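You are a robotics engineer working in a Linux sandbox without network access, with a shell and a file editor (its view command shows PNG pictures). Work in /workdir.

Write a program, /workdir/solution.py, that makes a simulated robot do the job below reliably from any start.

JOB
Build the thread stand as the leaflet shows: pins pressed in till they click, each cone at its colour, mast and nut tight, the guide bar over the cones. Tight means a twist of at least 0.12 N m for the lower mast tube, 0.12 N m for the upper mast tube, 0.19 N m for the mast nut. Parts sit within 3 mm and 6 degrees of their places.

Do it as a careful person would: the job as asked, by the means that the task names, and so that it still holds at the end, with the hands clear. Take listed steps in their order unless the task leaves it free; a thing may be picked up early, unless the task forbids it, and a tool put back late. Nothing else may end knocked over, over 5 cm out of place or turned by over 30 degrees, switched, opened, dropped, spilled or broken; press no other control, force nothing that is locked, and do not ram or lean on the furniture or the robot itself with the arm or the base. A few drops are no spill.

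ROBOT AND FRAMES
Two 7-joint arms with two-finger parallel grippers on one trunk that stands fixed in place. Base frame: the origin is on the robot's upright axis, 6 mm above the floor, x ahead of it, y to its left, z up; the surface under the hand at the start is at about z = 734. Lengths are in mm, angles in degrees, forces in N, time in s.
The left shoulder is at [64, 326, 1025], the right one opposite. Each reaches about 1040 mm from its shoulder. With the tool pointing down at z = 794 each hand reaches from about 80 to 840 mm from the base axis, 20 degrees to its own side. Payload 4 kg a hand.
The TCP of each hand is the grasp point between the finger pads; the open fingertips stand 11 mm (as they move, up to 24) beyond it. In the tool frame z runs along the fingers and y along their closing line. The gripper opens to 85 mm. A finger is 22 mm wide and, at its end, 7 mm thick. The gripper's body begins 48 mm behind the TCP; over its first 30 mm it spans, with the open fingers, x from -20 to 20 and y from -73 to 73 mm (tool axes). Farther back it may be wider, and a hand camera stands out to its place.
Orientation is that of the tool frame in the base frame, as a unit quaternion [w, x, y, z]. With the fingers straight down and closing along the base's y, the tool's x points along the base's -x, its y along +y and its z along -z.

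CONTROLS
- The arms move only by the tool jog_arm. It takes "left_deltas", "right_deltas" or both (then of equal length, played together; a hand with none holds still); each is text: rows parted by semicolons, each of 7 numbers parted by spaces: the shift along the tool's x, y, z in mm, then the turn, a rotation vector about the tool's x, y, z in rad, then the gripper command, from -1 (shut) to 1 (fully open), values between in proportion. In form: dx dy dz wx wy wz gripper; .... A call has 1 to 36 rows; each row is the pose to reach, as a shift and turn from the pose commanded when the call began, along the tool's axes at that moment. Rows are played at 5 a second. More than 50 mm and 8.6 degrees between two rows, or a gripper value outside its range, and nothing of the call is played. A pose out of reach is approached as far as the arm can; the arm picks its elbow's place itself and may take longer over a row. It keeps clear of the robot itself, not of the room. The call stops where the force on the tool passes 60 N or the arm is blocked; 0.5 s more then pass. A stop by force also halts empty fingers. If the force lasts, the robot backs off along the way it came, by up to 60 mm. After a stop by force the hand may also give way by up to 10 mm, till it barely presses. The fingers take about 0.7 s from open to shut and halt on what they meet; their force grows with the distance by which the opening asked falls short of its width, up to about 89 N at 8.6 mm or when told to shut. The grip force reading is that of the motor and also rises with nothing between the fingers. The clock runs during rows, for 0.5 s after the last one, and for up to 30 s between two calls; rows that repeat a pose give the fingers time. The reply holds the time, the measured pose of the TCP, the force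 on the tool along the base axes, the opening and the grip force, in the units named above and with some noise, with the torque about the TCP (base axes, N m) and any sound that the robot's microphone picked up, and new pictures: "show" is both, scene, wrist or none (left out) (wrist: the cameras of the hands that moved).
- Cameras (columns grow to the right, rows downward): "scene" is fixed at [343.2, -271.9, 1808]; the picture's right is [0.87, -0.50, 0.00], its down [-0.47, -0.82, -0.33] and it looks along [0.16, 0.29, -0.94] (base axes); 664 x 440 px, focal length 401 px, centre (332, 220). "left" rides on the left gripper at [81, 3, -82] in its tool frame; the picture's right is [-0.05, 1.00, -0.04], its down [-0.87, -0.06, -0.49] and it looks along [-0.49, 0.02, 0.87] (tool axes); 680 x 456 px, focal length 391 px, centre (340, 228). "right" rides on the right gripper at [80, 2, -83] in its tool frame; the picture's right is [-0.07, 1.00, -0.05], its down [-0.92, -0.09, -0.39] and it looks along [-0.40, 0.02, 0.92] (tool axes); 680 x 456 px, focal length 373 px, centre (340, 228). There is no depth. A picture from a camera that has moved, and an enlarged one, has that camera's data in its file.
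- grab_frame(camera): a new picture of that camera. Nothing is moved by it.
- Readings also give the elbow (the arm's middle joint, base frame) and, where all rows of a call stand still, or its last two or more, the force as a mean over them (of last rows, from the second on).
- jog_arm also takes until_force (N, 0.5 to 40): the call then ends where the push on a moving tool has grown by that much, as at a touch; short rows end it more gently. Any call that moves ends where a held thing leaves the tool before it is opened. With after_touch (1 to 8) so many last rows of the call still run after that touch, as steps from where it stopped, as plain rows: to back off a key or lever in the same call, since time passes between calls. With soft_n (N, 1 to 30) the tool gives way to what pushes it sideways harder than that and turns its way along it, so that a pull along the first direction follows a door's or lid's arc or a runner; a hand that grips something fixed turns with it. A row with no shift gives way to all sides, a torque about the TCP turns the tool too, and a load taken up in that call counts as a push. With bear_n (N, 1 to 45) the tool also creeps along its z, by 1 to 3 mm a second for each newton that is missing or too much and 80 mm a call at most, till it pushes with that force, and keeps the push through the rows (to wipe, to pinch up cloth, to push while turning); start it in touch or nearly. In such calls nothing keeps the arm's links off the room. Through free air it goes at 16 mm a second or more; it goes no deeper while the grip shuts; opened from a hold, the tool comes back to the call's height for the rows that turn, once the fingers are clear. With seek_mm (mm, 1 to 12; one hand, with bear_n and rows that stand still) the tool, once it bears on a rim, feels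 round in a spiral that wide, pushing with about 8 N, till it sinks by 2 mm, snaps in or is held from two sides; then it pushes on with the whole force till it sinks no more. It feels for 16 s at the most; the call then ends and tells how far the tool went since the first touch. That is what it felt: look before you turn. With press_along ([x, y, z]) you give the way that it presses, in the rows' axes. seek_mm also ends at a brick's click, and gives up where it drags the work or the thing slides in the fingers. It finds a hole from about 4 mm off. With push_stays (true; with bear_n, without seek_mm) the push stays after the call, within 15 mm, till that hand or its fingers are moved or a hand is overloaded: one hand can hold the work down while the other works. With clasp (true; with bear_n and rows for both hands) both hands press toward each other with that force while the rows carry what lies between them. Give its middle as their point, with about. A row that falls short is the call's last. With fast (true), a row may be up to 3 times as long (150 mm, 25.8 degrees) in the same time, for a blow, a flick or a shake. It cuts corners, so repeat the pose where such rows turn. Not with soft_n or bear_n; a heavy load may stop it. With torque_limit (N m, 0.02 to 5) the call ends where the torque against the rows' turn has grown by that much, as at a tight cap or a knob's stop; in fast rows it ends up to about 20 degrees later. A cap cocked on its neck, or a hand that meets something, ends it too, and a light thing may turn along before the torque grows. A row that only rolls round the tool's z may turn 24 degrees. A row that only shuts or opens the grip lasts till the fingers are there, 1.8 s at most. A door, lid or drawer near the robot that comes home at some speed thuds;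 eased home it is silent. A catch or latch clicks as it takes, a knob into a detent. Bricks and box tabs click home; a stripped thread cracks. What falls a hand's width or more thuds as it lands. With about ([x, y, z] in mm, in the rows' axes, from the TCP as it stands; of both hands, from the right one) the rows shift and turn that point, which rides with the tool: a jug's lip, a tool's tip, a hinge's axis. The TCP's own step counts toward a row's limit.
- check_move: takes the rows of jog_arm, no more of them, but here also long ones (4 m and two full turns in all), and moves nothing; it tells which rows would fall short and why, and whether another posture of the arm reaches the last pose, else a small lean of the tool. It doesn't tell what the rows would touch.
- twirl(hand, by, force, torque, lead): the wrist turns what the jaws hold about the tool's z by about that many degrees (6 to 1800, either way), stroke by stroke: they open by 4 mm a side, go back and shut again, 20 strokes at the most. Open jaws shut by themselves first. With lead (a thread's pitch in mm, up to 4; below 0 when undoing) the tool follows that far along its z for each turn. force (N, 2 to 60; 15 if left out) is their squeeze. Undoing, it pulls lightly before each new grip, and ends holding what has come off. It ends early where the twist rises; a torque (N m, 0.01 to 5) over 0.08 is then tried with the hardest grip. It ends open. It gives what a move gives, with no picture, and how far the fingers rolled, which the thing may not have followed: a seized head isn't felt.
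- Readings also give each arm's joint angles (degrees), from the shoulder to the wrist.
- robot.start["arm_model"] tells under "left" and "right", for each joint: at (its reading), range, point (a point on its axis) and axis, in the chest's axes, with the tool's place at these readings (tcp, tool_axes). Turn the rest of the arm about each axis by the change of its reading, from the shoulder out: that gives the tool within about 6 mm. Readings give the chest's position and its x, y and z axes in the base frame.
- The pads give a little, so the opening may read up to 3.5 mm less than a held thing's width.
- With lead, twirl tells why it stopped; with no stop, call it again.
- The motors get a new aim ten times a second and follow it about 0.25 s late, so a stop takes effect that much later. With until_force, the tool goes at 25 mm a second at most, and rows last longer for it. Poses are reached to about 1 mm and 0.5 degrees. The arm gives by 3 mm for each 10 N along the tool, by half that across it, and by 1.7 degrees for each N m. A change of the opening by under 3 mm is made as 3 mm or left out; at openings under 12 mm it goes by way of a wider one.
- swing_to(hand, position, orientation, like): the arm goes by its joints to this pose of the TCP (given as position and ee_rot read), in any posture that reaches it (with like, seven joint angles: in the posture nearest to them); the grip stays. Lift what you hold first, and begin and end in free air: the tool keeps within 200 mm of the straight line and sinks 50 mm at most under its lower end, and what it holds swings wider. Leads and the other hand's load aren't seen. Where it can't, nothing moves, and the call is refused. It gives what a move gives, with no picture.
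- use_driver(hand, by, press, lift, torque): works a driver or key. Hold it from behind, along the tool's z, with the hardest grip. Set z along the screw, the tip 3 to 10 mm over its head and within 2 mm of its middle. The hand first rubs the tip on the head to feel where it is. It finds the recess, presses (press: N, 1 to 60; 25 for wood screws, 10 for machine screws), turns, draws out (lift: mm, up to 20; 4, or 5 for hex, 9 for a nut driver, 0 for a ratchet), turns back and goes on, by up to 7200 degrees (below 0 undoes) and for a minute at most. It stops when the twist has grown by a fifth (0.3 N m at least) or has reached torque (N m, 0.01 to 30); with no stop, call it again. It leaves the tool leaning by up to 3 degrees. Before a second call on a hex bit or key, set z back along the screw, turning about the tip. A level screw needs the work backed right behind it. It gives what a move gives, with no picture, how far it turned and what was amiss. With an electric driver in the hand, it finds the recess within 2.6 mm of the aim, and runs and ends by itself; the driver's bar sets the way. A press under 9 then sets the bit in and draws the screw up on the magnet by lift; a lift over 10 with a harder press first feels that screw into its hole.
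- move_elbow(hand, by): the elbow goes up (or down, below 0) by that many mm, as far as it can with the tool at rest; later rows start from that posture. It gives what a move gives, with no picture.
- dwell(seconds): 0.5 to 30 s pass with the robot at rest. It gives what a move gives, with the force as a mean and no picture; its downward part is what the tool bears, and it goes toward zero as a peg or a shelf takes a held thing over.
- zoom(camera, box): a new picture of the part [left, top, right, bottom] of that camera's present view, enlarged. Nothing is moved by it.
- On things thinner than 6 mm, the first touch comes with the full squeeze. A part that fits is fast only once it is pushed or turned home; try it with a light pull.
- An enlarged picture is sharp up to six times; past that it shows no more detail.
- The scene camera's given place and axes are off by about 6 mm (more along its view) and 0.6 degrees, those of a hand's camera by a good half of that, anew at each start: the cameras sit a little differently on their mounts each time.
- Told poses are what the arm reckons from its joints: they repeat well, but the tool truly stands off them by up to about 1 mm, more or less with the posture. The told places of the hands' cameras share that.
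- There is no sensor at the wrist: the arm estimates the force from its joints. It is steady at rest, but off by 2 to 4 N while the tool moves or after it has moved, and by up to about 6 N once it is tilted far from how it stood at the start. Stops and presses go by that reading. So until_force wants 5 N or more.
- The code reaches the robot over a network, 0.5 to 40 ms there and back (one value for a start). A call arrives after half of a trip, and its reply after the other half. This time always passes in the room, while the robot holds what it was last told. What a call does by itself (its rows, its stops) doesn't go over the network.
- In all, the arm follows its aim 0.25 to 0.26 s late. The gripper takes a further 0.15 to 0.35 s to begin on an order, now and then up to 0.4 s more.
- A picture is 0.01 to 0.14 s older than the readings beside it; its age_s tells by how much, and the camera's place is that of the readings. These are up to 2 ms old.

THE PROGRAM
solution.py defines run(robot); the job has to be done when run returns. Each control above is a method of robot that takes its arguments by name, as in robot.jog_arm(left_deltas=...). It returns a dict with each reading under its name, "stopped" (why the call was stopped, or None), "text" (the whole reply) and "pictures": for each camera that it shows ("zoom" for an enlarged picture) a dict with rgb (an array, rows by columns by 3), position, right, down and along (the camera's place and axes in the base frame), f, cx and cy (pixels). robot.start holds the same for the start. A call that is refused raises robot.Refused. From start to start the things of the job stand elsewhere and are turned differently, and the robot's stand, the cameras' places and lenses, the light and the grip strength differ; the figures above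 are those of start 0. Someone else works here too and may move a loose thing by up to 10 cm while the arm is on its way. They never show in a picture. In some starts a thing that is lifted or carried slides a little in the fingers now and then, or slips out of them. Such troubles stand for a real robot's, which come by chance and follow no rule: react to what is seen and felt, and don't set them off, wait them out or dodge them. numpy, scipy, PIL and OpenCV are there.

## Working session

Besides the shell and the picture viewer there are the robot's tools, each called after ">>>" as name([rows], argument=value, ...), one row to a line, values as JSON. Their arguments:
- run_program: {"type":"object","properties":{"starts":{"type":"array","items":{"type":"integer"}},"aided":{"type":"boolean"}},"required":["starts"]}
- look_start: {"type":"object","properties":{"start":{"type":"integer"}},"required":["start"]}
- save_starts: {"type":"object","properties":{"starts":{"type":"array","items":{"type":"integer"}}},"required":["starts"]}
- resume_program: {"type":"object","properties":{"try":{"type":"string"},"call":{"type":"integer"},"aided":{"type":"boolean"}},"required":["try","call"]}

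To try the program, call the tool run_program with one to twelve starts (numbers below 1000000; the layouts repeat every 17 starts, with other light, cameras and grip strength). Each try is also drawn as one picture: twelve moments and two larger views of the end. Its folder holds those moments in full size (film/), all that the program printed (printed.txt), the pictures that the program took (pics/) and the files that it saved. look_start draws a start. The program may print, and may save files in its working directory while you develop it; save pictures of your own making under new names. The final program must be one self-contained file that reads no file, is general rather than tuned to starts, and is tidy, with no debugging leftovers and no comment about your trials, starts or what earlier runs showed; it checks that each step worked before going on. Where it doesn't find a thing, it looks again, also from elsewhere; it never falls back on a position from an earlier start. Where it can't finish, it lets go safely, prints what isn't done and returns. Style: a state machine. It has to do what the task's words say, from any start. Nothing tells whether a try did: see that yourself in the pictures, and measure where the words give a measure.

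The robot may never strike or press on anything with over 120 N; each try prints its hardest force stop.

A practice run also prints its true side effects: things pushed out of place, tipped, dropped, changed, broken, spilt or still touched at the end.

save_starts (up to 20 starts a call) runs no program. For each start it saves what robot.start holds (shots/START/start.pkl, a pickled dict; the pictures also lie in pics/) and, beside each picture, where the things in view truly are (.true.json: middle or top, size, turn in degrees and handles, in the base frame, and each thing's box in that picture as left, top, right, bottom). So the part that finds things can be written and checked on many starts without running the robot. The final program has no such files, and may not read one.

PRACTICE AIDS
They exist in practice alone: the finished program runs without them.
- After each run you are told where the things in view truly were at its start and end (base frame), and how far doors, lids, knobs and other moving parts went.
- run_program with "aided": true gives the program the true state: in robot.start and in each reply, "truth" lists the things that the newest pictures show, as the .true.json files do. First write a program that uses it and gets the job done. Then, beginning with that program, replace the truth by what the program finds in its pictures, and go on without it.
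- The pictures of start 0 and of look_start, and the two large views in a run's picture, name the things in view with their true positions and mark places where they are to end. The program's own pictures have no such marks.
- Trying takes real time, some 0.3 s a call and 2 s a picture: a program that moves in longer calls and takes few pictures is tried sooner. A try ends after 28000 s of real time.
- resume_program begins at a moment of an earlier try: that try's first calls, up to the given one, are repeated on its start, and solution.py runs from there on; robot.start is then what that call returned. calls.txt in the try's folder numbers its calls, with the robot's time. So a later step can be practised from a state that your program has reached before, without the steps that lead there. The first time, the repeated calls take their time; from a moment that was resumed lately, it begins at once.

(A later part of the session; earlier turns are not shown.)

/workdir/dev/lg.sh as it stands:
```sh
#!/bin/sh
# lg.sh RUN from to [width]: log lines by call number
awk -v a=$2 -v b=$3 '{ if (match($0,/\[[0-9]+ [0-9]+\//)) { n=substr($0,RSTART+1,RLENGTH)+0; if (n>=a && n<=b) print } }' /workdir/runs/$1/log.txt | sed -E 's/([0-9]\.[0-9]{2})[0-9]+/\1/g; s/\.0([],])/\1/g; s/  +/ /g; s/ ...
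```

```bash
cd /workdir; cat src/70_builder.py
```

```text
# ----------------------------------------------------------- state machine

MOST_STATES, MOST_SETBACKS = 600, 30
MOST_TRIES, MOST_SURVEYS, MOST_DRAGS = 10, 4, 6
AMPLE_TWIST = 0.5


class Builder:
    """Builds the stand. Each state is a method that returns the next state."""

    def __init__(self, robot):
        self.robot = robot
        self.arms = [Arm(robot, side) for side in ("left", "right")]
        self.bench = Bench()
        self.planner = Planner(self.bench, self.arms)
        self.step = self.grasp = self.stage = self.place = self.placed = self.spot = None
        self.fast = False
        self.setbacks = self.surveys = self.fumbles = self.drags = self.swivels = 0

    def run(self):
        """Goes from state to state. Whatever goes wrong in one leads to the state recover."""
        state = self.begin
        for _ in range(MOST_STATES):
            if state == self.finish or self.setbacks > MOST_SETBACKS:
                break
            try:
                LOG('>', state.__name__)
                state = state()
            except Exception as setback:
                LOG('!!BUG', __import__('traceback').format_exc()) if not isinstance(setback, Setback) else 0
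                print(f"Setback: {setback}")
                self.setbacks += 1
                state = self.recover
        self.finish()

    # Moving and looking

    def other(self, arm):
        return self.arms[arm is self.arms[0]]

    def post_watcher(self, watcher, way=()):
        """Puts an arm out of the other arm's way; if it can be, where it looks at the stand."""
        planner, worker = self.planner, self.other(watcher)
        way = [worker.pose, *way]
        stand = self.bench.base.middle + UP * 130 if self.bench.base else np.array([650, 0, 850])
        watcher.opening = 0 if watcher.load else OPEN
        for aside in (0, 200, 400, 600):
            target = stand + aside * heading(WATCH_YAW * watcher.sign)
            if (watcher.watched is not None and norm(watcher.watched - target) < 40
                    and planner.apart(watcher, watcher.pose, worker, way)):
                return
            for pose in planner.viewpoints(watcher, target, WATCH_YAW * watcher.sign, 63, 500):
                if planner.apart(watcher, pose, worker, way):
                    stops = next(planner.routes(watcher, pose, self.bench.hazards()), None)
                    if stops and watcher.can_follow(watcher.course([watcher.pose, *stops])):
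                        watcher.move(*stops, brisk=not watcher.load)
                        if watcher.twisted:
                            watcher.unfold(pose)
                        watcher.watched = target
                        return
        raise Setback(f"the {watcher.side} arm can't make way")

    def go(self, arm, goal, then=None):
        """Moves a hand to a goal, provided that it can go on to the pose then."""
        opening, arm.watched = arm.opening, None
        if arm.twisted:
            with contextlib.suppress(Setback, self.robot.Refused):
                self.post_watcher(arm)
        arm.opening, arm.watched = opening, None
        self.planner.failed.append(then or goal)
        obstacles = self.bench.obstacles() if then else self.bench.hazards()
        for stops in itertools.islice(self.planner.routes(arm, goal, obstacles), 2):
            way = arm.course([arm.pose, *stops, then or goal])
            self.post_watcher(self.other(arm), way)
            if arm.can_follow(way):
                self.planner.failed.pop()
                return arm.move(*stops, brisk=not (arm.load or then))
        raise Setback(f"the {arm.side} arm finds no way")

    def look_from(self, arm, sights, extent=None):
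        """Pictures for those of the sights (target, yaw, slant, distance) that the arm gets to."""
        views = []
        arm.opening = 0 if arm.load else OPEN
        for sight in sights:
            for pose in itertools.islice(self.planner.viewpoints(arm, *sight), 0, 9, 4):
                with contextlib.suppress(Setback):
                    self.go(arm, pose)
                    views.append(arm.snap(sight[0], extent))
                    break
        return views

    def look_round(self, target, extent=None):
        """Pictures of a point from several sides."""
        views = []
        for arm in sorted(self.arms, key=lambda arm: (bool(arm.load), norm(target - arm.shoulder))):
            if len(views) < 4:
                spins = np.array([-130, -45, 45, 130]) * (1 if arm.sign * arm.joints[6] > 0 else -1)
                views += self.look_from(arm, [(target, azimuth(target - arm.shoulder) + spin, 27, 310)
                                              for spin in spins], extent)
        return views

    def look_all_over(self):
        views = [view for arm in self.arms for view in self.look_from(arm, self.tour(arm))]
        self.surveys += 1
        return views

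    def look_with_both(self, target, extent):
        """A picture from the working hand, and an enlarged one of a point from the other hand."""
        arm, watcher = self.arm, self.other(self.arm)
        self.post_watcher(watcher)
        near, far = arm.snap(), watcher.snap(target, extent)
        far.blank(arm.pose, hand_boxes(arm.width))
        return near, far

    def base_turned(self):
        """Looks whether the base has turned about the mast since it was last seen."""
        return abs(self.bench.track_base(self.look_with_both(self.bench.base.middle, 130), LIKELY)) > 1.2

    def look_at_seat(self, part):
        """Looks with both hands at a part near its seat. Returns the pictures and the seat."""
        bench, step = self.bench, self.step
        near, far = self.look_with_both((part.middle + bench.seat(step).p) / 2, 90)
        screens = [part, *bench.parts()]
        base_seen = bench.check_base([near], part)
        seat, support = bench.seat(step), bench.base
        if step.onto:
            support = Part(step.onto.shape, bench.seat(step.onto))
            screens = [other for other in screens if norm(other.pose.p - support.pose.p) > 1]
            seen = fit(support, [near], (2, 1, 0.7), (0.5, 0.5, 0), screens=screens)
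            if seen.score > LIKELY:
                seat, support = seat.shifted(seen.middle - support.middle), seen
            LOG('support', seen.score, seen.pose.p-bench.seat(step.onto).p)
        anchor = max((fit(thing, [far], (4, 2, 1, 0.7), (2, 2, 2), screens=screens)
                      for thing in (support, bench.base)), key=lambda thing: min(thing.score, 0.3))
        LOG('anchor', anchor.shape.name, anchor.score, anchor.middle-(support if anchor.shape is support.shape else bench.base).middle)
        if anchor.score > LIKELY:
            known = support if anchor.shape is support.shape else bench.base
            far.camera = far.camera.shifted(known.middle - anchor.middle)
        elif not base_seen:
            SHOW([near, far], [part, support, bench.base])
            raise bench.base_lost()
        return [near, far], seat

    def missed(self, part, how):
        """Forgets a part that could not be taken, so that it is looked for anew."""
        self.bench.loose.remove(part)
        self.spot = part.middle
        if self.grasp:
            self.planner.failed.append(self.grasp.pose)
        if part.score < 0.28:
            self.bench.doubted.append(part)
        return Setback(f"the {part.shape.name} {how}")

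    # States

    def begin(self):
        """Brings each arm to its own side, with its elbow up."""
        for arm in self.arms[::-1]:
            pose = arm.viewpoint(*self.tour(arm)[0])
            if arm.joints[1] < 0:
                arm.unfold(pose)
            else:
                arm.move(pose, brisk=True)
        return self.survey

    def tour(self, arm):
        """Sights that cover an arm's side of the table; they differ from survey to survey."""
        sights = [(np.array([830, 0, 830]), yaw * arm.sign, 55, 560) for yaw in (145, 122)]
        row = (500, 280, 60) if arm.sign > 0 else (-580, -320, -60)
        for k, spin in enumerate((130, 0, -130)):
            for y in row[::(-1) ** k]:
                target = np.array([570, y, 745]) + 50 * bool(self.surveys) * heading(130.0 * self.surveys)
                sights.append((target, azimuth(target - arm.shoulder) + spin * arm.sign, 25, 370))
        return sights

    def survey(self):
        """Looks over the whole table for the base and the parts."""
        bench, first = self.bench, not self.bench.base
        views = self.look_all_over()
        if first:
            bench.leaflet = find_leaflet(calibrate(self.arms, views), bench.table)
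        bench.find_base(views)
        if first:
            refine_calibration(self.arms, views, [bench.base])
        if self.surveys == MOST_SURVEYS - 1:
            bench.doubted = []
        bench.check_parts(views, bench.loose)
        bench.find_parts(views, anywhere=not self.step or self.surveys == MOST_SURVEYS)
        if first:
            refine_calibration(self.arms, views, [bench.base, *bench.loose])
            bench.check_parts(views, bench.loose)
        bench.map_table(views)
        LOG('size', bench.kit.size, 'table', bench.table, bench.base.pose.p, bench.base.pose.tilt, len(views), [(p.shape.name, p.middle.round().tolist(), round(float(p.score),2), round(p.pose.tilt)) for p in bench.loose])
        return self.inspect

    def inspect(self):
        """Looks closely at what may be a missing part. While one is missing, it surveys anew."""
        bench, scores = self.bench, {}
        for suspect in filter(bench.has_room, bench.suspects):
            seen = bench.examine(self.look_round(suspect.middle, 35 + suspect.extent), suspect)
            if seen.score > FAIR:
                suspect.pose, scores[suspect] = seen.pose, seen.score
            else:
                bench.doubted.append(suspect)
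            if seen.score > CLEAR:
                bench.accept([suspect], 0)
        for suspect in sorted(scores, key=scores.get, reverse=True):
            bench.accept([suspect], 0)
        if not any(map(bench.missing, bench.kit.shapes)):
            self.surveys = 0
        elif self.surveys < MOST_SURVEYS:
            return self.survey
        return self.choose

    def choose(self):
        """Picks the leaflet's next step, a part for it, and the way to take that part."""
        bench, planner = self.bench, self.planner
        if not bench.due():
            return self.finish
        if planner.shortfall(bench.base.pose) > -4 and self.drags < MOST_DRAGS and not bench.mounted():
            return self.fetch_base
        if bench.buried():
            return self.dig_out
        self.step = step = max(bench.due(), key=lambda step: (
            bench.urgency(step), norm(bench.seat(step).p - self.arms[step.number % 2].shoulder)))
        step.tries += 1
        parts = [part for part in bench.loose if part.shape is step.shape]
        if step.tries > MOST_TRIES or not parts:
            return self.finish
        parts = [part for part in parts if bench.urgency(step, [part]) == bench.urgency(step)]
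        self.stage = None
        if bench.on_seat(parts[0], step):
            self.grasp = cheapest(planner.grasps(parts[0], [0]) or planner.grasps(parts[0]))
        else:
            self.grasp = planner.transfer(sum(map(planner.grasps, parts), []), bench.seat(step))
            if not self.grasp:
                self.grasp, self.stage = planner.way_round(parts[0], bench.seat(step))
        if self.grasp:
            return self.approach
        step.buried = step.number > CONES_STEP
        if bench.buried():
            return self.dig_out
        raise self.missed(parts[0], "can't be taken by either hand")

    def dig_out(self):
        """Puts a part that has fallen among the cones on the table, or else the nearest cone."""
        bench, step = self.bench, self.bench.buried()
        part = next(part for part in bench.loose if part.shape is step.shape)
        cones = [cone for cone in bench.kit.steps if cone.done and cone.number == CONES_STEP]
        cones.sort(key=lambda cone: norm(bench.seat(cone).p - part.middle))
        step.tries += 1
        for other in [step, *cones] if step.tries <= MOST_TRIES else ():
            thing = part if other is step else Part(other.shape, bench.seat(other))
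            self.grasp, self.stage = self.planner.way_round(thing, bench.seat(other))
            if self.grasp:
                bench.loose += [thing] if other.done else []
                self.step, other.done = other, False
                return self.approach
        step.buried = False
        raise self.missed(part, "can't be taken by either hand")

    def fetch_base(self):
        """Draws the base nearer by its stud, so that a hand can turn the nut on the mast."""
        bench = self.bench
        self.drags += 1
        grasps, pull = self.planner.grasps(bench.base), self.planner.drag()
        if not (grasps and pull):
            raise Setback("the base can't be drawn nearer")
        grasp = min(grasps, key=lambda grasp: grasp.cost - 4 * abs(grasp.pose.R[:, 1] @ unit(pull[1])))
        self.arm = arm = grasp.arm
        arm.opening = 50
        self.go(arm, grasp.pose.shifted(UP * 60), grasp.pose)
        stud = bench.base.pose.at(bench.kit.base.stud)
        bench.track_base([arm.snap()])
        pose = grasp.pose.shifted(bench.base.pose.at(bench.kit.base.stud) - stud)
        arm.grip(grasp.width + LEEWAY)
        arm.move(pose.shifted(UP * 15))
        arm.feel(pose)
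        arm.grip(0)
        bench.base_lost()
        if abs(arm.width - grasp.width) > 3:
            raise Setback("the base's stud is not between the fingers")
        start = arm.pose
        arm.jog(arm.course([start, start.shifted(pull[1])], 6), until_force=30)
        bench.base.pose = bench.base.pose.shifted((arm.pose.p - start.p) * [1, 1, 0])
        LOG('drag', pull, bench.base.pose.p)
        arm.grip(50)
        arm.move(arm.pose.shifted(UP * 90))
        bench.track_base([arm.snap()])
        return self.choose

    def approach(self):
        """Brings the hand over the part, and looks whether that is still there."""
        _, arm, part, pose, width, _ = self.grasp
        LOG('PLAN', part.shape.name, arm.side, self.grasp.cost, pose.p, 'lean', 180-pose.tilt, 'urg', self.bench.urgency(self.step), 'rough' if self.grasp.rough else '', self.stage and self.stage.p)
        self.arm, self.spot, self.fumbles = arm, part.middle, 0
        load = Part(part.shape, pose.inverse() * part.pose)
        arm.opening = min(width + LEEWAY, OPEN)
        self.go(arm, self.planner.above(pose, load), pose)
        view = arm.snap(part.middle, 35 + part.extent)
        seen = fit(part, [view], (3, 2, 1, 0.7, 0.7), (2, 2, 0.05), (0.02, 0.02, 1),
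                   screens=self.bench.beside(part))
        LOG('seen', seen.support, seen.score, part.score, seen.middle-part.middle); SHOW([view], [seen])
        if view.sees(part) and seen.support < LIKELY or norm(seen.middle - part.middle) > 4:
< truncated lines 307-308 >
..., seen.pose
        return self.take

    def take(self):
        """Lowers the fingers round the part, for a low one down to its ground, and shuts them."""
        _, arm, part, pose, width, rough = self.grasp
        low = pose.at(corners(hand_boxes(arm.width)))[..., 2].min() < part.skin[:, 2].min() + 2
        arm.feel(pose.shifted(-UP * 2 * low))
        if norm(arm.pose.p - pose.p + UP * low) > 2.5 + low:
            raise self.missed(part, "has no room for the fingers beside it")
        hold = arm.pose.inverse() * part.pose
        LOG('down', low, arm.pose.p - pose.p) if low else 0
        arm.grip(0)
        LOG('width', arm.width, width, hold.p)
        if arm.width < 4 or not rough and abs(arm.width - width) > 2.5 + 0.1 * width:
            raise self.missed(part, "is not between the fingers")
        arm.load, arm.clicked = Part(part.shape, hold), False
        self.bench.loose.remove(part)
        return self.fasten if self.bench.on_seat(part, self.step) and not self.stage else self.lift

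    def lift(self):
        """Lifts a part gently if it is at the stand, and leaves it if it is caught there."""
        arm, step, start = self.arm, self.step, self.arm.pose
        free = not self.bench.urgency(step, [arm.held]) or self.planner.clear(arm, start, self.bench.obstacles(), 30)
        if not free and arm.feel(start.shifted(UP * (30 + step.mouth))):
            arm.move(start, step=4)
            arm.load = None
            self.planner.failed.append(start)
            raise Setback(f"the {step.shape.name} is caught")
        return self.carry if self.fumbles < 3 else self.set_aside

    def carry(self):
        """Brings the part over its seat, or over the spot where it is to be put down."""
        arm, step = self.arm, self.step
        option = self.planner.placing(arm, arm.load, arm.width, self.stage or self.bench.seat(step),
                                      self.bench.obstacles(), arm.pose)
        if not option:
            raise Setback(f"the {step.shape.name} can't be put in place as it is held")
        self.place = option[1]
        LOG('place', option[0], self.place.p, 180-self.place.tilt, arm.posture(self.place.p, self.place.R))
        hover = self.place.shifted(UP * (HOVER if self.stage else HOVER + step.mouth))
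        if step.number > CONES_STEP and not self.stage:
            hover = hover.shifted(-12 * heading(azimuth(hover.R[:, 0])))
        step.begun = True
        self.go(arm, hover, self.place)
        return self.put_down if self.stage else self.align

    def put_down(self):
        """Lowers the hand till the part or the fingers touch the table, and lets go."""
        arm = self.arm
        tips = arm.pose.at(corners(hand_boxes(arm.width)))[..., 2].min()
        arm.feel(arm.pose.shifted(UP * (self.bench.table - 2 - tips)))
        LOG('put', arm.pose.p - self.place.p)
        self.spot, arm.load = arm.pose.p, None
        arm.grip(arm.width + LEEWAY)
        arm.move(arm.pose.shifted(UP * 50), step=15)
        return self.search

    def set_aside(self):
        """Finds a spot of the table for a part that can't be mounted as it is held."""
        arm, planner = self.arm, self.planner
        part, obstacles = arm.held, self.bench.obstacles()
        upright, flat = (part.shape.rest(tilt, 0, 0) for tilt in (0, part.shape.lying_tilt))
        for stance in [upright] * bool(part.shape.slack) + [flat, part.pose]:
            for stage in itertools.islice(planner.stages(part, stance), 24):
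                if planner.placing(arm, arm.load, arm.width, stage.pose, obstacles, arm.pose):
                    self.stage = stage.pose
                    return self.carry
        raise Setback(f"there is no spot for the {part.shape.name}")

    def align(self):
        """Measures where the seat is and, unless the hand hides it, how the part sits in the fingers."""
        def fitted(pose, reaches):
            return fit(Part(step.shape, pose), views, reaches, (2, 0.5, 2), (0.5, 3, 0.5),
                       axes=arm.pose.R, screens=self.bench.mounted())

        arm, step, far = self.arm, self.step, (8, 6, 4, 3, 2, 1, 0.7, 0.7)
        for _ in range(3):
            part = arm.held
            views, seat = self.look_at_seat(part)
            fits = [fitted(part.pose, far[4:]), fitted(part.pose, far)]
            if likeliest(fits).score < 0.35:
                pivot = arm.pose.at(UP * (fingertip(arm.width) - 12))
                fits += [fitted(part.pose.turned(turn(angle * arm.pose.R[:, 1]), pivot).shifted(-UP * sag), far)
                         for angle, sag in [(0, 8), (0, 16), (0, -8), *((a, 0) for a in range(-99, 100, 11))]]
            held = likeliest(fits)
            if held.score < 0.35:
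                held = fits[0] if fits[0].score > FAINT else part
            LOG('held', likeliest(fits).score, held.score, arm.pose.local(held.pose.p)-arm.load.pose.p, angle_between(held.pose.axis, part.pose.axis), 'off', held.pose.p-seat.p, arm.width); SHOW(views, [held, self.bench.base, *self.bench.mounted()])
            arm.load.pose = arm.pose.inverse() * held.pose
            if held.pose.tilt > 7:
                raise Setback(f"the {step.shape.name} has turned in the fingers")
            R = seat.R @ held.pose.R.T if step.shape is self.bench.kit.bar else swing(held.pose.axis, seat.axis)
            self.place = arm.pose.turned(R, held.pose.p).shifted(seat.p - held.pose.p)
            if norm(held.skin - part.skin).max() < 3:
                return self.insert
            arm.move(self.place.shifted(UP * (HOVER + step.mouth)))
        raise Setback(f"the {step.shape.name} keeps shifting in the fingers")

    def insert(self):
        """Lowers the part onto its seat, and feels for the way in if it catches."""
        arm, step, place = self.arm, self.step, self.place

        def caught():
            return arm.pose.p[2] - place.p[2] > step.play + np.clip((step.mouth - step.play) * 0.6, 0.5, 3)

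        arm.move(place.shifted(UP * (step.mouth + 5)), step=8)
        arm.feel(place.shifted(-6 * UP))
        LOG('height', arm.pose.p - place.p)
        if arm.pose.p[2] < place.p[2] - 4 and not arm.clicked:
            raise Setback(f"the {step.shape.name} has given way in the fingers")
        if caught():
            arm.bear(12, 4)
            LOG('BEAR', arm.pose.p - place.p)
        height = np.inf
        while caught() and step.mouth > step.play + 2 and arm.pose.p[2] < height - 3:
            height = arm.pose.p[2]
            arm.bear(10, 3, seek_mm=2.5)
            LOG('SEEK', arm.pose.p - place.p)
            arm.feel(Pose([*arm.pose.p[:2], place.p[2] - 4], arm.pose.R))
        if caught():
            raise Setback(f"the {step.shape.name} does not go onto its seat")
        return self.fasten

    def fasten(self):
        """Chooses what makes the part fast; a screwed part has to be held along the tool's axis."""
        kit, step, load = self.bench.kit, self.step, self.arm.load
        self.placed, self.fast = self.arm.held, not step.play
        if step.shape is kit.pin:
            return self.press
        if step.shape is kit.bar:
            return self.swivel
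        centred = load.pose.tilt > 177.5 and norm(load.pose.at(step.shape.grips[0].high)[:2]) < 1.2
        return self.screw if step.twist and centred else self.release

    def press(self):
        """Presses a pin till it clicks. All force is used only with the fingertips on its collar."""
        arm, seat = self.arm, self.bench.seat(self.step)
        lean, lever = 180 - arm.pose.tilt, norm(arm.load.pose.p)
        firmly = lean < 20 and lever < 50 or self.bench.on_seat(self.grasp.part, self.step)
        for force in (22, 34, 45) if firmly else (22,):
            if not arm.clicked:
                arm.bear(force, 5, INWARD)
                LOG('press', force, round(lean), round(lever), arm.clicked, (arm.pose * arm.load.pose).p - seat.p, _R.last[arm.side+'_wrist_force'])
        if firmly and not arm.clicked:
            arm.jog([arm.pose.shifted(-UP * depth) for depth in (1, 2, 3, 4, 5, 6, 6, 6)])
            LOG('PUSH', arm.clicked, _R.last[arm.side+'_wrist_force'], _R.last['stopped'])
        arm.bear(5, 4, INWARD)
        self.placed.pose, self.fast = seat.shifted(UP * 3 * (not arm.clicked)), firmly or arm.clicked
        return self.release

    def swivel(self):
        """Turns the guide bar about the mast till it is over the cones."""
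        arm, bar = self.arm, self.placed.pose
        R = turn(UP * wrap(azimuth(self.bench.base.pose.R[:, 0]) - azimuth(bar.R[:, 0])))
        arm.move(arm.pose.turned(R, bar.p), step=2)
        self.placed.pose = bar.turned(R, bar.p)
        return self.release

    def screw(self):
        """Spins the part home. Once it is felt to seat, a short turn has to bear that out."""
        arm, step, seated = self.arm, self.step, self.step.screwed
        left = (max(0, self.placed.pose.p[2] - self.bench.seat(step).p[2]) + 2.5) * 360 / PITCH
        arm.load, self.spot = None, arm.pose.p
        while left > 0 and not self.fast:
            trial = seated
            rolled, seated = arm.spin(20 if trial else np.clip(left, 150, 1800))
            left -= max(rolled, 100)
            self.fast = trial and (seated or self.base_turned())
        self.fast, step.screwed = self.fast or seated or step.screwed, True
        return self.tighten

    def tighten(self):
        """Turns on with the hardest grip, till the twist is ample, or the base or the pads slide."""
        arm = self.arm
        arm.grip(0)
        ample = arm.twist + AMPLE_TWIST
        self.base_turned()
        for _ in range(7):
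            tight = arm.wrench(4, np.clip(ample - arm.twist, 0.2, AMPLE_TWIST))
            LOG('tighten', arm.twist - ample + AMPLE_TWIST, tight, arm.joints[6])
            if self.base_turned() or tight:
                break
        self.placed.pose = self.bench.seat(self.step)
        return self.release

    def release(self):
        arm = self.arm
        arm.load, self.spot = None, arm.pose.p
        arm.grip(self.grasp.width + LEEWAY)
        arm.move(self.planner.above(arm.pose, Part(self.step.shape, arm.pose.inverse() * self.placed.pose)),
                 step=20)
        return self.verify

    def verify(self):
        """Looks whether the part is home. One that only rests on its seat is taken anew."""
        bench, step = self.bench, self.step
        views, seat = self.look_at_seat(self.placed)
        part = fit(self.placed, views, (4, 3, 2, 1, 0.7, 0.7), (1, 1, 2), (1, 1, 2),
                   screens=bench.beside(self.placed))
        error = seat.inverse() * part.pose
        LOG('VERIFY', step.shape.name, part.score, error.p, error.tilt, azimuth(error.R[:, 0]), self.fast); SHOW(views, [part])
        if part.score < 0.2 or not bench.on_seat(part, step):
            raise Setback(f"the {step.shape.name} is not on its seat")
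        unheard = step.shape is bench.kit.pin and not self.arm.clicked
        step.done = self.fast and error.p[2] < (1.2 if unheard else 2.6)
        if not step.done:
            bench.loose.append(part)
        return self.check_bar if step.number >= BAR_STEP else self.choose

    def check_bar(self):
        """Looks whether the guide bar is over the cones. If not, it is to be set right anew."""
        bench, (step, nut) = self.bench, self.bench.kit.steps[-2:]
        self.base_turned()
        seat = bench.seat(step)
        views = self.look_with_both(seat.at(step.shape.middle), 130)
        bar = likeliest(fit(Part(step.shape, seat.turned(turn(UP * angle), seat.p)), views,
                            (5, 3, 2, 1, 1), (1, 1, 1), (2, 2, 3)) for angle in range(-60, 21, 5))
        askew = azimuth(seat.R.T @ bar.pose.R[:, 0])
        LOG('BAR', bar.score, askew, bar.pose.tilt, seat.local(bar.pose.p)); SHOW(views, [bar])
        if step.done and bar.score > LIKELY and abs(askew) > (5 if nut.done else 1.5 + 0.5 * self.swivels):
            bench.loose += [bar, self.placed] if nut.done else [bar]
            step.done = nut.done = False
            self.swivels += 1
        return self.choose

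    def recover(self):
        """Goes on from whatever a setback has left."""
        arm, bench = self.arm, self.bench
        if not bench.base:
            return self.survey if self.surveys < MOST_SURVEYS else self.finish
        if arm.opening == 0:
            arm.grip(0)
            if not arm.load or arm.width < max(4, 0.35 * self.grasp.width):
                arm.load, self.spot = None, arm.pose.p
                arm.grip(arm.width + LEEWAY)
        if not bench.base.score:
            return self.find_base if self.surveys < MOST_SURVEYS else self.finish
        if not arm.load:
            return self.choose if self.spot is None else self.search
        self.fumbles += 1
        return self.lift if self.fumbles < 7 else self.finish

    def find_base(self):
        """Looks for the base round where it was, then all over the table."""
        try:
            self.bench.find_base(self.look_round(self.bench.base.middle))
        except Setback:
            self.bench.find_base(self.look_all_over())
        return self.recover

    def search(self):
        """Looks again round the spot where a part was lost or put down."""
        bench, spot = self.bench, np.r_[self.spot[:2], self.bench.table + 20]
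        views = self.look_round(spot)
        if sum(view.sees(bench.base) for view in views) > 1 and not bench.check_base(views):
            LOG('BASE MOVED')
            bench.base_lost()
            self.find_base()
        bench.check_parts(views, [part for part in bench.loose if norm((part.middle - spot)[:2]) < 110])
        bench.find_parts(views, around=spot)
        LOG('search', spot, len(views), [(p.shape.name, p.middle.round().tolist(), round(float(p.score),2), round(p.pose.tilt)) for p in bench.loose if norm(p.middle-spot)<230]); SHOW(views, bench.loose + bench.suspects[:1])
        return self.inspect

    def let_go(self):
        """Puts down what is still held: on bare table if it can be, else on what is under it."""
        with contextlib.suppress(Setback):
            self.set_aside()()
        for _ in range(2):
            self.arm.feel(self.arm.pose.shifted(-100 * UP))
        self.put_down()

    def finish(self):
        """Takes the hands clear, and tells what is not done."""
        with contextlib.suppress(Setback, self.robot.Refused):
            if self.arm.load:
                self.let_go()
        for arm in (self.arm, self.other(self.arm)):
            with contextlib.suppress(Setback, self.robot.Refused):
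                self.post_watcher(arm)
        kit = self.bench.kit
        undone = [step.shape.name for step in kit.steps if not step.done] if kit else ["the whole job"]
        print(f"Not done: {', '.join(undone)}." if undone else "The thread stand is built.")


def run(robot):
    Builder(robot).run()
```

```bash
cd /workdir
cp -r src dev/src_ctx8; sed -n 300,312p src/70_builder.py; cat src/40_arm.py; cat dev/lt.sh; cat dev/build.sh
```

```text
        arm.opening = min(width + LEEWAY, OPEN)
        self.go(arm, self.planner.above(pose, load), pose)
        view = arm.snap(part.middle, 35 + part.extent)
        seen = fit(part, [view], (3, 2, 1, 0.7, 0.7), (2, 2, 0.05), (0.02, 0.02, 1),
                   screens=self.bench.beside(part))
        LOG('seen', seen.support, seen.score, part.score, seen.middle-part.middle); SHOW([view], [seen])
        if view.sees(part) and seen.support < LIKELY or norm(seen.middle - part.middle) > 4:
            raise self.missed(part, "is not where it was")
        self.grasp, part.pose = self.grasp._replace(pose=seen.pose * load.pose.inverse()), seen.pose
        return self.take

    def take(self):
        """Lowers the fingers round the part, for a low one down to its ground, and shuts them."""

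# -------------------------------------------------------------------- arms

UPPER_ARM, FOREARM, WRIST, STRETCH = 420.8, 314.4, 309.6, 722.0
OPEN, INWARD, PITCH = 85.0, 0.22, 1.25


class Setback(Exception):
    """A step did not work and has to be tried anew."""


def tool_axes(yaw, lean=(0, 0, 0)):
    """The tool pointing down, its camera toward yaw, then leant by a turn."""
    return turn(lean) @ turn(np.multiply.outer(yaw, UP)) @ np.diag([1.0, -1.0, -1.0])


class Arm:
    def __init__(self, robot, side):
        self.robot, self.side = robot, side
        self.sign = 1 if side == "left" else -1
        self.model = robot.start["arm_model"][side]
        self.chest = Pose(robot.start["chest position"], np.transpose(robot.start["chest axes"]))
        self.shoulder = self.chest.at([*self.model["point"][0][:2], 0])
        self.lens_error, self.joint_error, self.clicked = np.zeros(6), np.zeros(7), False
        self.opening, self.load, self.watched = OPEN, None, None
        self.read(robot.start)
        picture = robot.start["pictures"][side]
        self.lens = self.pose.inverse() * camera_pose(picture)
        self.focal, self.middle = picture["f"], np.array([picture["cx"], picture["cy"]])

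    def read(self, reply):
        def reading(name):
            return np.array(reply[f"{self.side}_{name}"], float)

        R = Rotation.from_quat(np.roll(reading("ee_rot"), -1)).as_matrix()
        self.told, self.elbow = Pose(reading("position"), R), reading("elbow")
        self.width, self.joints = float(reading("width")), reading("joint angles")
        self.twist = reading("moment")[2]
        self.load = None if "left the tool" in str(reply.get("stopped")) else self.load
        self.clicked |= any(sound in str(reply.get("heard")) for sound in ("snap", "click"))
        self.hinges, link = [], self.chest
        for point, axis, angle in zip(self.model["point"], self.model["axis"],
                                      self.joints - self.model["at"]):
            self.hinges.append((link.at(point), link.R @ axis))
            link = link * Pose().turned(turn(angle * unit(axis)), np.array(point))
        self.pose = self.trued(self.told, self.hinges)
        return reply

    @property
    def held(self):
        """The load where it now is."""
        return Part(self.load.shape, self.pose * self.load.pose)

    @property
    def twisted(self):
        """Whether the hand is empty and the shoulder has flipped over, which narrows its reach."""
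        return self.joints[1] < -20 and abs(self.joints[2]) > 80 and not self.load

    def trued(self, pose, hinges):
        """A pose that the arm has told, rid of the errors of its joints' readings."""
        for (point, axis), error in zip(hinges, self.joint_error):
            pose = pose.turned(turn(axis * error), point)
        return pose

    def posture(self, p, R):
        """Stretch of the arm, bend and roll of its wrist, with the elbow up."""
        span = p - WRIST * R[..., 2] - self.shoulder
        stretch = norm(span)
        cosine = (FOREARM**2 + stretch**2 - UPPER_ARM**2) / (2 * FOREARM * stretch)
        rise = (np.arcsin(span[..., 2] / stretch) - np.arccos(np.clip(cosine, -1, 1)))[..., None]
        forearm = heading(azimuth(span)) * np.cos(rise) + UP * np.sin(rise)
        roll = np.degrees(np.arctan2(dot(forearm, R[..., 1]), dot(forearm, R[..., 0])))
        return stretch, angle_between(forearm, R[..., 2]), roll

    def strain(self, p, R):
        """0 for an easy pose of the tool, 1 at the limits of the joints."""
        stretch, bend, roll = self.posture(p, R)
        return np.max([(stretch - 660) / (STRETCH - 660), (320 - stretch) / 50, (bend - 98) / 16,
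                       (30 - bend) / 18, (abs(roll) - 120) / 42, 0 * roll], axis=0)

    def course(self, stops, step=48.0, angle=8.2):
        """Poses, a row apart, that lead through the stops and ease into each."""
        def bearing(p, axis):
            return azimuth(p - WRIST * axis - self.shoulder)

        def coordinates(pose):
            lean = Rotation.from_matrix(swing(-UP, pose.axis)).as_rotvec(degrees=True)
            spin = azimuth(turn(-lean) @ pose.R[:, 0]) - bearing(pose.p, pose.axis)
            roll = self.posture(pose.p, pose.R)[2]
            if np.allclose(pose.R, self.pose.R, atol=0.15) and norm(pose.p - self.pose.p) < 350:
                roll = -self.sign * self.joints[6]
            return np.r_[pose.p, lean, roll + wrap(spin - roll)]

        def pose_at(c):
            return Pose(c[:3], tool_axes(c[6] + bearing(c[:3], turn(c[3:6]) @ -UP), c[3:6]))

        poses = []
        for a, b in itertools.pairwise(map(coordinates, stops)):
            pieces = [p.inverse() * q for p, q in itertools.pairwise(map(pose_at, np.linspace(a, b, 11)))]
            rows = 10 * max(max(norm(piece.p) / step, piece.angle / angle) for piece in pieces)
            if rows > 1e-3:
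                speeds = np.r_[0.6, np.ones(int(np.ceil(max(rows - 1.35, 0)))), 0.6, 0.15]
                poses += map(pose_at, a + np.outer(np.cumsum(speeds) / speeds.sum(), b - a))
        return poses + stops[-1:]

    def deltas(self, poses):
        rows, twist = [], np.zeros(3)
        for pose in poses:
            step = self.pose.inverse() * pose
            short = Rotation.from_matrix(step.R).as_rotvec()
            twist = min(short, short - 2 * np.pi * unit(short), key=lambda way: norm(way - twist))
            rows.append(" ".join(f"{v:.5f}" for v in (*step.p, *twist, 2 * self.opening / OPEN - 1)))
        return {f"{self.side}_deltas": ";".join(rows)}

    def jog(self, poses, **options):
        return self.read(self.robot.jog_arm(**self.deltas(poses), **options))

    def move(self, *stops, step=48.0, brisk=False):
        poses = self.course([self.pose, *stops], step, 16.0 if brisk else 8.2)
        while poses:
            count = 1
            while count < min(36, len(poses)) and (self.pose.inverse() * poses[count]).angle < 160:
                count += 1
            stopped, end = self.jog(poses[:count], fast=brisk)["stopped"], poses[count - 1]
            if not stopped and 4 < norm(self.pose.p - end.p) < 40:
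                stopped = self.jog(self.course([self.pose, end]))["stopped"]
            if stopped or norm(self.pose.p - end.p) > 10:
                raise Setback(f"the {self.side} arm {stopped or 'fell short'}")
            poses = poses[count:]

    def can_follow(self, poses):
        some = poses[::-(len(poses) // 36 + 1)][::-1]
        return "every row is in reach" in self.robot.check_move(**self.deltas(some))["text"]

    def feel(self, pose):
        """Goes slowly toward a pose. Tells whether something has stopped it."""
        stopped = self.jog(self.course([self.pose, pose], 3.5)[:36], until_force=8)["stopped"]
        if stopped and "force" not in stopped:
            raise Setback(f"the {self.side} arm {stopped}")
        return bool(stopped)

    def bear(self, force, rows, inward=0.0, **options):
        """Presses down. Aiming inward offsets the outward thrust of an arm under load."""
        way = unit(-UP + inward * heading(azimuth(self.shoulder - self.pose.p))) @ self.pose.R
        stopped = self.jog([self.pose] * rows, bear_n=force, press_along=way.tolist(), **options)["stopped"]
        if re.search("limit|left the tool", str(stopped)):
            raise Setback(f"the {self.side} arm {stopped}")

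    def grip(self, opening):
        self.opening = min(opening, OPEN)
        self.jog([self.pose])

    def spin(self, angle):
        """Spins a part down its thread. Tells how far it went, and whether it was felt to seat."""
        reply = self.read(self.robot.twirl(hand=self.side, by=float(angle), force=30, torque=0.14, lead=PITCH))
        LOG('twirl', reply.get('fingers rolled'), reply.get('strokes'), reply['stopped'], self.pose.p)
        self.opening, stopped = self.width, reply["stopped"]
        if stopped and not re.search("torque asked for|too hard", stopped):
            raise Setback(f"the {self.side} arm {stopped}")
        return abs(reply.get("fingers rolled", 0)), bool(stopped)

    def wrench(self, angle, limit):
        """Turns slowly about the tool's axis. Tells whether the twist has grown by the limit."""
        poses = [self.pose * Pose(R=turn(UP * part)) for part in np.linspace(0, angle, 9)[1:]]
        return bool(self.jog(poses, torque_limit=float(limit))["stopped"])

    def unfold(self, pose):
        """Goes to a pose in free air by the joints, and ends with the elbow up."""
        _, bend, roll = self.posture(pose.p, pose.R)
        like = [-self.sign * azimuth(pose.p - WRIST * pose.axis - self.shoulder),
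                25, 0, 75, 0, bend, -self.sign * roll]
        self.read(self.robot.swing_to(
            hand=self.side, position=pose.p.tolist(), like=[float(a) for a in like],
            orientation=np.roll(Rotation.from_matrix(pose.R).as_quat(), 1).tolist()))

    def viewpoint(self, target, yaw, slant, distance):
        """The tool's pose from which its camera looks at a point."""
        pitch = angle_between(self.lens.axis, UP)
        R = tool_axes(yaw, heading(yaw + 90.0) * (slant - pitch))
        return Pose(target - R @ self.lens.at(UP * distance), R)

    def snap(self, target=None, extent=None):
        """A picture of the hand's camera; with an extent, enlarged to that many mm round a target."""
        if extent:
            ray = (self.pose * self.lens).local(target)
            half = self.middle * max(extent * self.focal / ray[2] / self.middle[1], 1 / 6)
            if half[0] < 0.85 * self.middle[0]:
                spot = np.clip(self.middle + self.focal * ray[:2] / ray[2], half, 2 * self.middle - half)
                box = np.r_[spot - half, spot + half].astype(int).tolist()
                return View(self, self.robot.zoom(camera=self.side, box=box)["pictures"]["zoom"])
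        return View(self, self.robot.grab_frame(camera=self.side)["pictures"][self.side])
#!/bin/sh
# terse log
/workdir/dev/lg.sh $1 $2 $3 3000 | grep -v -E " support | anchor | base [01]| place | stands |seen 0\.[4-9]| down | height " | sed -E 's/(search \[[^]]*\] [0-9]).*TRUTH/\1 TRUTH/; s/(size [0-9.]+ table [0-9.]+).*/\1/; s/>(choose|approach|take|carry|align|insert|fasten|release|verify|recover|search) //g' | cut -c1-${4:-170}
#!/bin/sh
# build.sh dev|final
cd /workdir
if [ "$1" = final ]; then cat src/*.py | grep -v -E '^\s*(LOG|SHOW)\(' > solution.py; else cat src/*.py dev/rec.py > solution.py; echo "_INJECT={$2}" >> solution.py; fi
python3 -c "import ast;ast.parse(open('solution.py').read())"; wc -l solution.py
```

```bash
cd /workdir; dev/lt.sh 027_start201 430 560 170 | head -120
```

```text
#430 VERIFY upper mast tube 0.59 [ 0.3 -0. -0.2] 0.09 -0.02 True
#430 PLAN guide bar left 2.20 [780.7 324.6 784.2] lean 13.59 urg 0 None
#435 width 13.60 14.20 [-32. -0.2 17.9]
#439 held 0.60 0.60 [ 0.2 0.2 -0.4] 0.90 off [-2.6 11.5 42.6] 13.60
#446 VERIFY guide bar 0.62 [ 0.3 0.3 -0.7] 2.46 -0.37 True
>check_bar #448 track 0.76 -0.01 [ 0.1 -0. 0. ]
#450 BAR 0.70 -0.20 3.77 [0.2 0. 0.6]
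#450 PLAN mast nut right 3.41 [ 508.3 -247.7 786.7] lean 18.00 urg 0 None
#458 width 27.50 26.57 [-5.5 0.5 29.7]
#462 held 0.57 0.57 [ 0.4 -0.6 0.4] 0.87 off [-7. -8.2 26.7] 27.50
#465 BEAR [0.2 0.2 9.3]
#465 !! Setback: the mast nut does not go onto its seat
>lift #468 !! Setback: the mast nut is caught
#485 search [613.7 35.6 768.5] 4 TRUTH []
>inspect #485 PLAN mast nut left 1.51 [ 615.9 39.9 1014.5] lean 0.00 urg 2 None
#490 width 27.30 26.57 [ 0.3 0.1 27.4]
>screw #491 twirl 770.00 5 None [ 616.8 40.2 1012.8]
#492 twirl 720.00 5 None [ 615.5 40.1 1010.5]
#493 twirl 720.00 5 None [ 616.1 40.4 1008.5]
#494 twirl 70.00 3 the twist at the wrist rose to the torque asked for [ 616.2 41. 1008.2]
#495 twirl 2.00 2 the twist at the wrist rose to the torque asked for [ 616. 41. 1008.3]
>tighten #498 track 0.73 -0.08 [ 0.1 -0.1 0. ]
#499 tighten 0.14 True 69.60
#501 track 0.76 0.00 [ 0.1 -0.1 0. ]
#505 VERIFY mast nut 0.58 [-0.2 -0.7 0.7] 0.40 -0.00 True
>check_bar #507 track 0.76 -0.01 [ 0.1 -0.1 0. ]
#509 BAR 0.60 -1.53 0.45 [ 0. -0.4 0.2]
#512 !! The thread stand is built.
```

```bash
cd /workdir; cat src/10_geometry.py src/20_shapes.py
```

```text
import collections
import contextlib
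import functools
import itertools
import re

import cv2
import numpy as np
from scipy import ndimage
from scipy.optimize import least_squares
from scipy.spatial import cKDTree
from scipy.spatial.transform import Rotation

UP = np.array([0.0, 0.0, 1.0])


# ---------------------------------------------------------------- geometry

def norm(v):
    return np.linalg.norm(v, axis=-1)


def unit(v):
    v = np.asarray(v, float)
    return v / np.maximum(norm(v), 1e-9)[..., None]


def dot(a, b):
    return np.einsum("...i,...i->...", a, b)


def turn(vector):
    """Rotation matrix of a rotation vector in degrees."""
    return Rotation.from_rotvec(np.array(vector, float), degrees=True).as_matrix()


def heading(angle):
    """Level unit vector at an azimuth in degrees."""
    a = np.radians(angle)
    return np.stack([np.cos(a), np.sin(a), np.zeros_like(a)], -1)


def azimuth(v):
    return np.degrees(np.arctan2(v[..., 1], v[..., 0]))


def angle_between(a, b):
    return np.degrees(np.arctan2(norm(np.cross(a, b)), dot(a, b)))


def wrap(angle):
    return (angle + 180.0) % 360.0 - 180.0


def swing(a, b):
    """The shortest rotation that takes direction a to direction b."""
    axis = np.cross(a, b) + 1e-8 * np.cross(a, [0.6, 0.8, 0.0])
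    return turn(unit(axis) * angle_between(a, b)[..., None])


class Pose:
    """A frame: its origin p and its axes, the columns of R."""

    def __init__(self, p=(0, 0, 0), R=None):
        self.p = np.array(p, float)
        self.R = np.eye(3) if R is None else np.array(R, float)

    @property
    def axis(self):
        return self.R[:, 2]

    @property
    def tilt(self):
        return angle_between(self.axis, UP)

    @property
    def angle(self):
        return np.degrees(Rotation.from_matrix(self.R).magnitude())

    def __mul__(self, other):
        return Pose(self.p + self.R @ other.p, self.R @ other.R)

    def inverse(self):
        return Pose(-self.R.T @ self.p, self.R.T)

    def at(self, local):
        return np.asarray(local, float) @ self.R.T + self.p

    def local(self, points):
        return (np.asarray(points, float) - self.p) @ self.R

    def shifted(self, by):
        return Pose(self.p + by, self.R)

    def turned(self, R, about):
        return Pose(about + R @ (self.p - about), R @ self.R)

    def nudged(self, step):
        """Shifted and turned along its own axes, by mm and degrees."""
        return self * Pose(step[:3], turn(step[3:6]))



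# ------------------------------------------------------------------- parts

# Lowest and highest hue (degrees), saturation and value (0 to 1) of each paint.
PAINTS = {
    "red": ((-28, 0.42, 0.15), (21, 1, 1)),
    "yellow": ((28, 0.30, 0.25), (72, 1, 1)),
    "green": ((80, 0.15, 0.10), (180, 1, 1)),
    "blue": ((195, 0.20, 0.15), (265, 1, 1)),
    "brass": ((20, 0.55, 0.15), (65, 1, 1)),
    "steel": ((-60, 0, 0.10), (300, 0.6, 1)),
    "pale": ((-60, 0, 0.5), (300, 0.4, 1)),
    "black": ((-60, 0, 0), (300, 0.4, 0.52)),
}
COLOURS = ("red", "yellow", "green", "blue")

# Sizes of a kit whose pins stand 64 mm apart. Profiles are (radius, height).
PIN = [(0, 0), (3.7, 0), (3.7, 10.1), (7.2, 10.1), (7.2, 13), (3.8, 13), (3.8, 71.9),
       (1.9, 76.3), (0, 76.3)]
TUBE = [(0, 0), (8.3, 0), (8.3, 4.2), (10.5, 4.2), (10.5, 15.2), (6.3, 15.2), (6.3, 96), (3.8, 96)]
LOWER = TUBE + [(3.8, 104.2), (2.9, 106.3), (0, 106.3)]
UPPER = TUBE + [(3.8, 121), (2.9, 122.6), (0, 122.6)]
HOLDER = [(4.3, 0), (18.4, 0), (18.4, 3.9), (12.9, 3.9), (12.9, 19.5), (8.7, 30.8), (4.3, 30.8)]
CONE = [(13.5, 0), (21.1, 0), (21.1, 4.8), (25.7, 8.5), (17.9, 75.9), (11.5, 77.6),
        (10.4, 85.4), (7.6, 85.4)]
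NUT = [(4.2, 0), (8.1, 0), (8.1, 4.3), (13.1, 4.3), (13.1, 13.6), (4.2, 13.6)]
ROW = (-96, -32, 32, 96)
BASE_HEIGHT, BOARD_HEIGHT = 17.3, 8.7

# A place to take a part by: an upright stretch of it, its width, and the ways the hand may face.
Grip = collections.namedtuple("Grip", "low high width yaws")


def line(a, b, spacing=4.0):
    """Points along an edge, each with the stretch of the edge that it stands for."""
    a, b = np.array(a, float), np.array(b, float)
    count = int(np.ceil(norm(b - a) / spacing))
    step = (b - a) / count
    return np.c_[a + np.outer(np.arange(count) + 0.5, step), np.tile(step, (count, 1))]


def ring(centre, radius):
    count = int(np.clip(2 * radius, 8, 32))
    out = radius * heading(np.arange(count) * 360 / count)
    return np.c_[centre + out, np.cross(UP, out) * 2 * np.pi / count]


def rectangle(centre, half_x, half_y, spacing=4.0):
    corners = np.array([(-1, -1, 0), (1, -1, 0), (1, 1, 0), (-1, 1, 0), (-1, -1, 0)])
    corners = centre + corners * [half_x, half_y, 0]
    return np.vstack([line(a, b, spacing) for a, b in itertools.pairwise(corners)])


def sheet(centre, half_x, half_y, spacing=6.0):
    x, y = (np.linspace(-h, h, int(2 * h / spacing) + 2) for h in (half_x, half_y))
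    return centre + np.array([(a, b, 0) for a in x for b in y])


def grounded(shape, R, level):
    """The pose of a shape that is turned by R and touches a level, with its middle over the origin."""
    p = -R @ shape.middle
    p[2] = level - (shape.skin @ R[2]).min()
    return Pose(p, R)


class Lathe:
    """A round part. Its frame has z along its axis and its origin in its foot.

    Put down with a lean of up to its slack, it rocks back onto its foot."""
    long_way, turns = UP, range(0, 360, 10)

    def __init__(self, name, profile, paint, size, *grips):
        self.name = name
        self.r, self.z = size * np.array(profile, float).T
        self.radius, self.length = self.r.max(), self.z.max()
        self.girth = max(5, 0.7 * self.radius_at(self.length / 2))
        self.middle = UP * self.length / 2
        self.core = self.middle + np.linspace(-UP, UP, 11) * max(0, self.length / 2 - 1.5 * self.girth)
        self.slim = self.length > 6 * self.radius
        self.handles = np.linspace(UP * 6, UP * (self.length - 6), 5) if self.slim else [self.middle]
        self.slack = 0 if self.slim else 0.6 * np.degrees(np.arctan2(self.r[1], self.length / 2))
        self.spots = [(paint, UP * self.length * share) for share in (0.3, 0.5, 0.7)]
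        self.normals = unit(np.c_[np.diff(self.z), -np.diff(self.r)])
        corners = np.c_[self.r, 0 * self.r, self.z]
        self.flanks = np.vstack([line(a, b) for a, b, n in zip(corners, corners[1:], self.normals)
                                 if n[0] > 0.5])
        bends = np.diff(np.r_[-180, azimuth(self.normals), 180])
        self.rims = np.vstack([ring(UP * z, r) for r, z, bend in zip(self.r, self.z, bends)
                               if r > 0 and bend > 30])
        self.skin = np.vstack([self.rims, *(ring(UP * p[2], p[0]) for p in self.flanks)])[:, :3]
        self.grips = [Grip(UP * low, UP * high, 2 * self.radius_at(low + 3), self.turns)
                      for low, high in size * np.array(grips)]

    def radius_at(self, z):
        return np.interp(z, self.z + 1e-6 * np.arange(len(self.z)), self.r, 0, 0)

    def edges(self, eye):
        """The outline and the rims that are seen from a point of its frame."""
        r, _, z, dr, _, dz = self.flanks.T
        cosine = (r + dr / dz * (eye[2] - z)) / max(norm(eye[:2]), 1e-6)
        parts = [self.rims]
        for side in (1, -1):
            out = heading(azimuth(eye) + side * np.degrees(np.arccos(np.clip(cosine, -1, 1))))
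            flank = np.c_[out[:, :2] * r[:, None], z, out[:, :2] * dr[:, None], dz]
            parts.append(flank[abs(cosine) < 1])
        edges = np.vstack(parts)
        points = edges[:, :3]
        rays = unit(eye - points)
        nearest = -dot(points[:, :2], rays[:, :2]) / (dot(rays[:, :2], rays[:, :2]) + 1e-9)
        levels = np.unique(np.r_[self.z - 0.05, self.z + 0.05])
        ways = np.c_[(levels - points[:, 2:]) / (rays[:, 2:] + 1e-9), nearest, 1 + 0 * nearest]
        passed = points[:, None] + np.maximum(ways, 0)[..., None] * rays[:, None]
        inside = norm(passed[..., :2]) < self.radius_at(passed[..., 2]) - 0.2
        return edges[~(inside & (ways > 0.5)).any(1)]

    def rest(self, tilt, way, level):
        return grounded(self, turn(heading(way + 90.0) * tilt), level)

    def lying_tilt(self):
        return min(range(80, 120), key=lambda tilt: self.rest(tilt, 0, 0).at(self.middle)[2])


class Base:
    """The base plate. Its origin is the middle of its top, x runs along the holes."""
    name, long_way, slim = "base", (1, 0, 0), False

    def __init__(self, size):
        self.middle = np.zeros(3)
        self.half = size * np.array([130.8, 50.3])
        self.holes = size * np.array([(x, -17.5, 0) for x in ROW])
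        self.labels = size * np.array([(x, -43.1, 0) for x in ROW])
        self.stud = size * np.array([0, 34.85, 0])
        self.outline = np.vstack([rectangle(self.middle, *self.half, 12),
                                  *(ring(hole, 3.8 * size) for hole in self.holes),
                                  *(rectangle(p, 10.55 * size, 3.3 * size) for p in self.labels)])
        self.foot = rectangle(-16.5 * size * UP, *self.half, 12)
        for edges in (self.outline, self.foot):
            edges[:, 3:] = 4 * unit(edges[:, 3:])
        self.spots = [("pale", size * np.array([x, y, 0])) for x in (-115, 115) for y in (-30, 38)]
        self.skin = np.vstack([sheet(self.middle, *self.half), self.stud + UP * 10 * size])
        self.grips = [Grip(self.stud + UP * 2, self.stud + UP * 9, 7.6 * size, Lathe.turns)]

    def edges(self, eye):
        """The top's outline, and the lower edges of the sides that face a point of its frame."""
        facing = np.cross(eye - self.foot[:, :3], unit(self.foot[:, 3:]))[:, 2] > 30
        return np.vstack([self.outline, self.foot[facing]])

    def rest(self, tilt, way, level):
        return Pose(UP * (level + BASE_HEIGHT), turn(UP * way))


class Bar:
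    """The guide bar. Its origin is the foot of its hub, its stem runs along -y."""
    name, long_way, turns = "guide bar", (1, 0, 0), [0]
    slim, slack, girth, lying_tilt = False, 0, 5, 3.7

    def __init__(self, size):
        eyelets = [ring((x, -52.3, 11.7), 3.3) for x in ROW]
        beam = rectangle((0, -52.3, 11.7), 108.4, 7.4, 8)
        beam = beam[(abs(beam[:, 0]) > 7) | (beam[:, 1] < -50)]
        stem = [line((x, -45, 11.7), (x, -11, 11.7)) for x in (-6.8, 6.8)]
        hub = [ring(UP * 15.6, 10.6), ring(UP * 15.6, 4.2)]
        self.outline = size * np.vstack([beam, *eyelets, *stem, *hub])
        self.outline[:, 3:] = 4 * unit(self.outline[:, 3:])
        self.middle = size * np.array([0, -35, 7.8])
        spots = [(0, -52.3), (-82, -52.3), (82, -52.3), (0, -15), (-48, -52.3), (48, -52.3), (0, -34)]
        self.core = size * np.array([(x, y, 11.7) for x, y in spots])
        self.handles = size * np.array([(0, 0, 7.8), *((x, -52.3, 7.8) for x in (-102, -70, -35, 35, 70, 102))])
        self.spots = [("white", spot) for spot in self.core]
        top = self.outline[:, :3]
        self.skin = np.vstack([top, top * [1, 1, -1] + UP * 15.6 * size])
        places = [(0, -28.5, (90, 270))] + [(x, -52.3, (0, 180)) for x in (-30, 30)]
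        self.grips = [Grip(size * np.array([x, y, 2]), size * np.array([x, y, 10]), 14 * size, yaws)
                      for x, y, yaws in places]

    def edges(self, eye):
        return self.outline

    def rest(self, tilt, way, level, slope=0):
        return grounded(self, Rotation.from_euler("xyz", [tilt, slope, way], True).as_matrix(), level)
```

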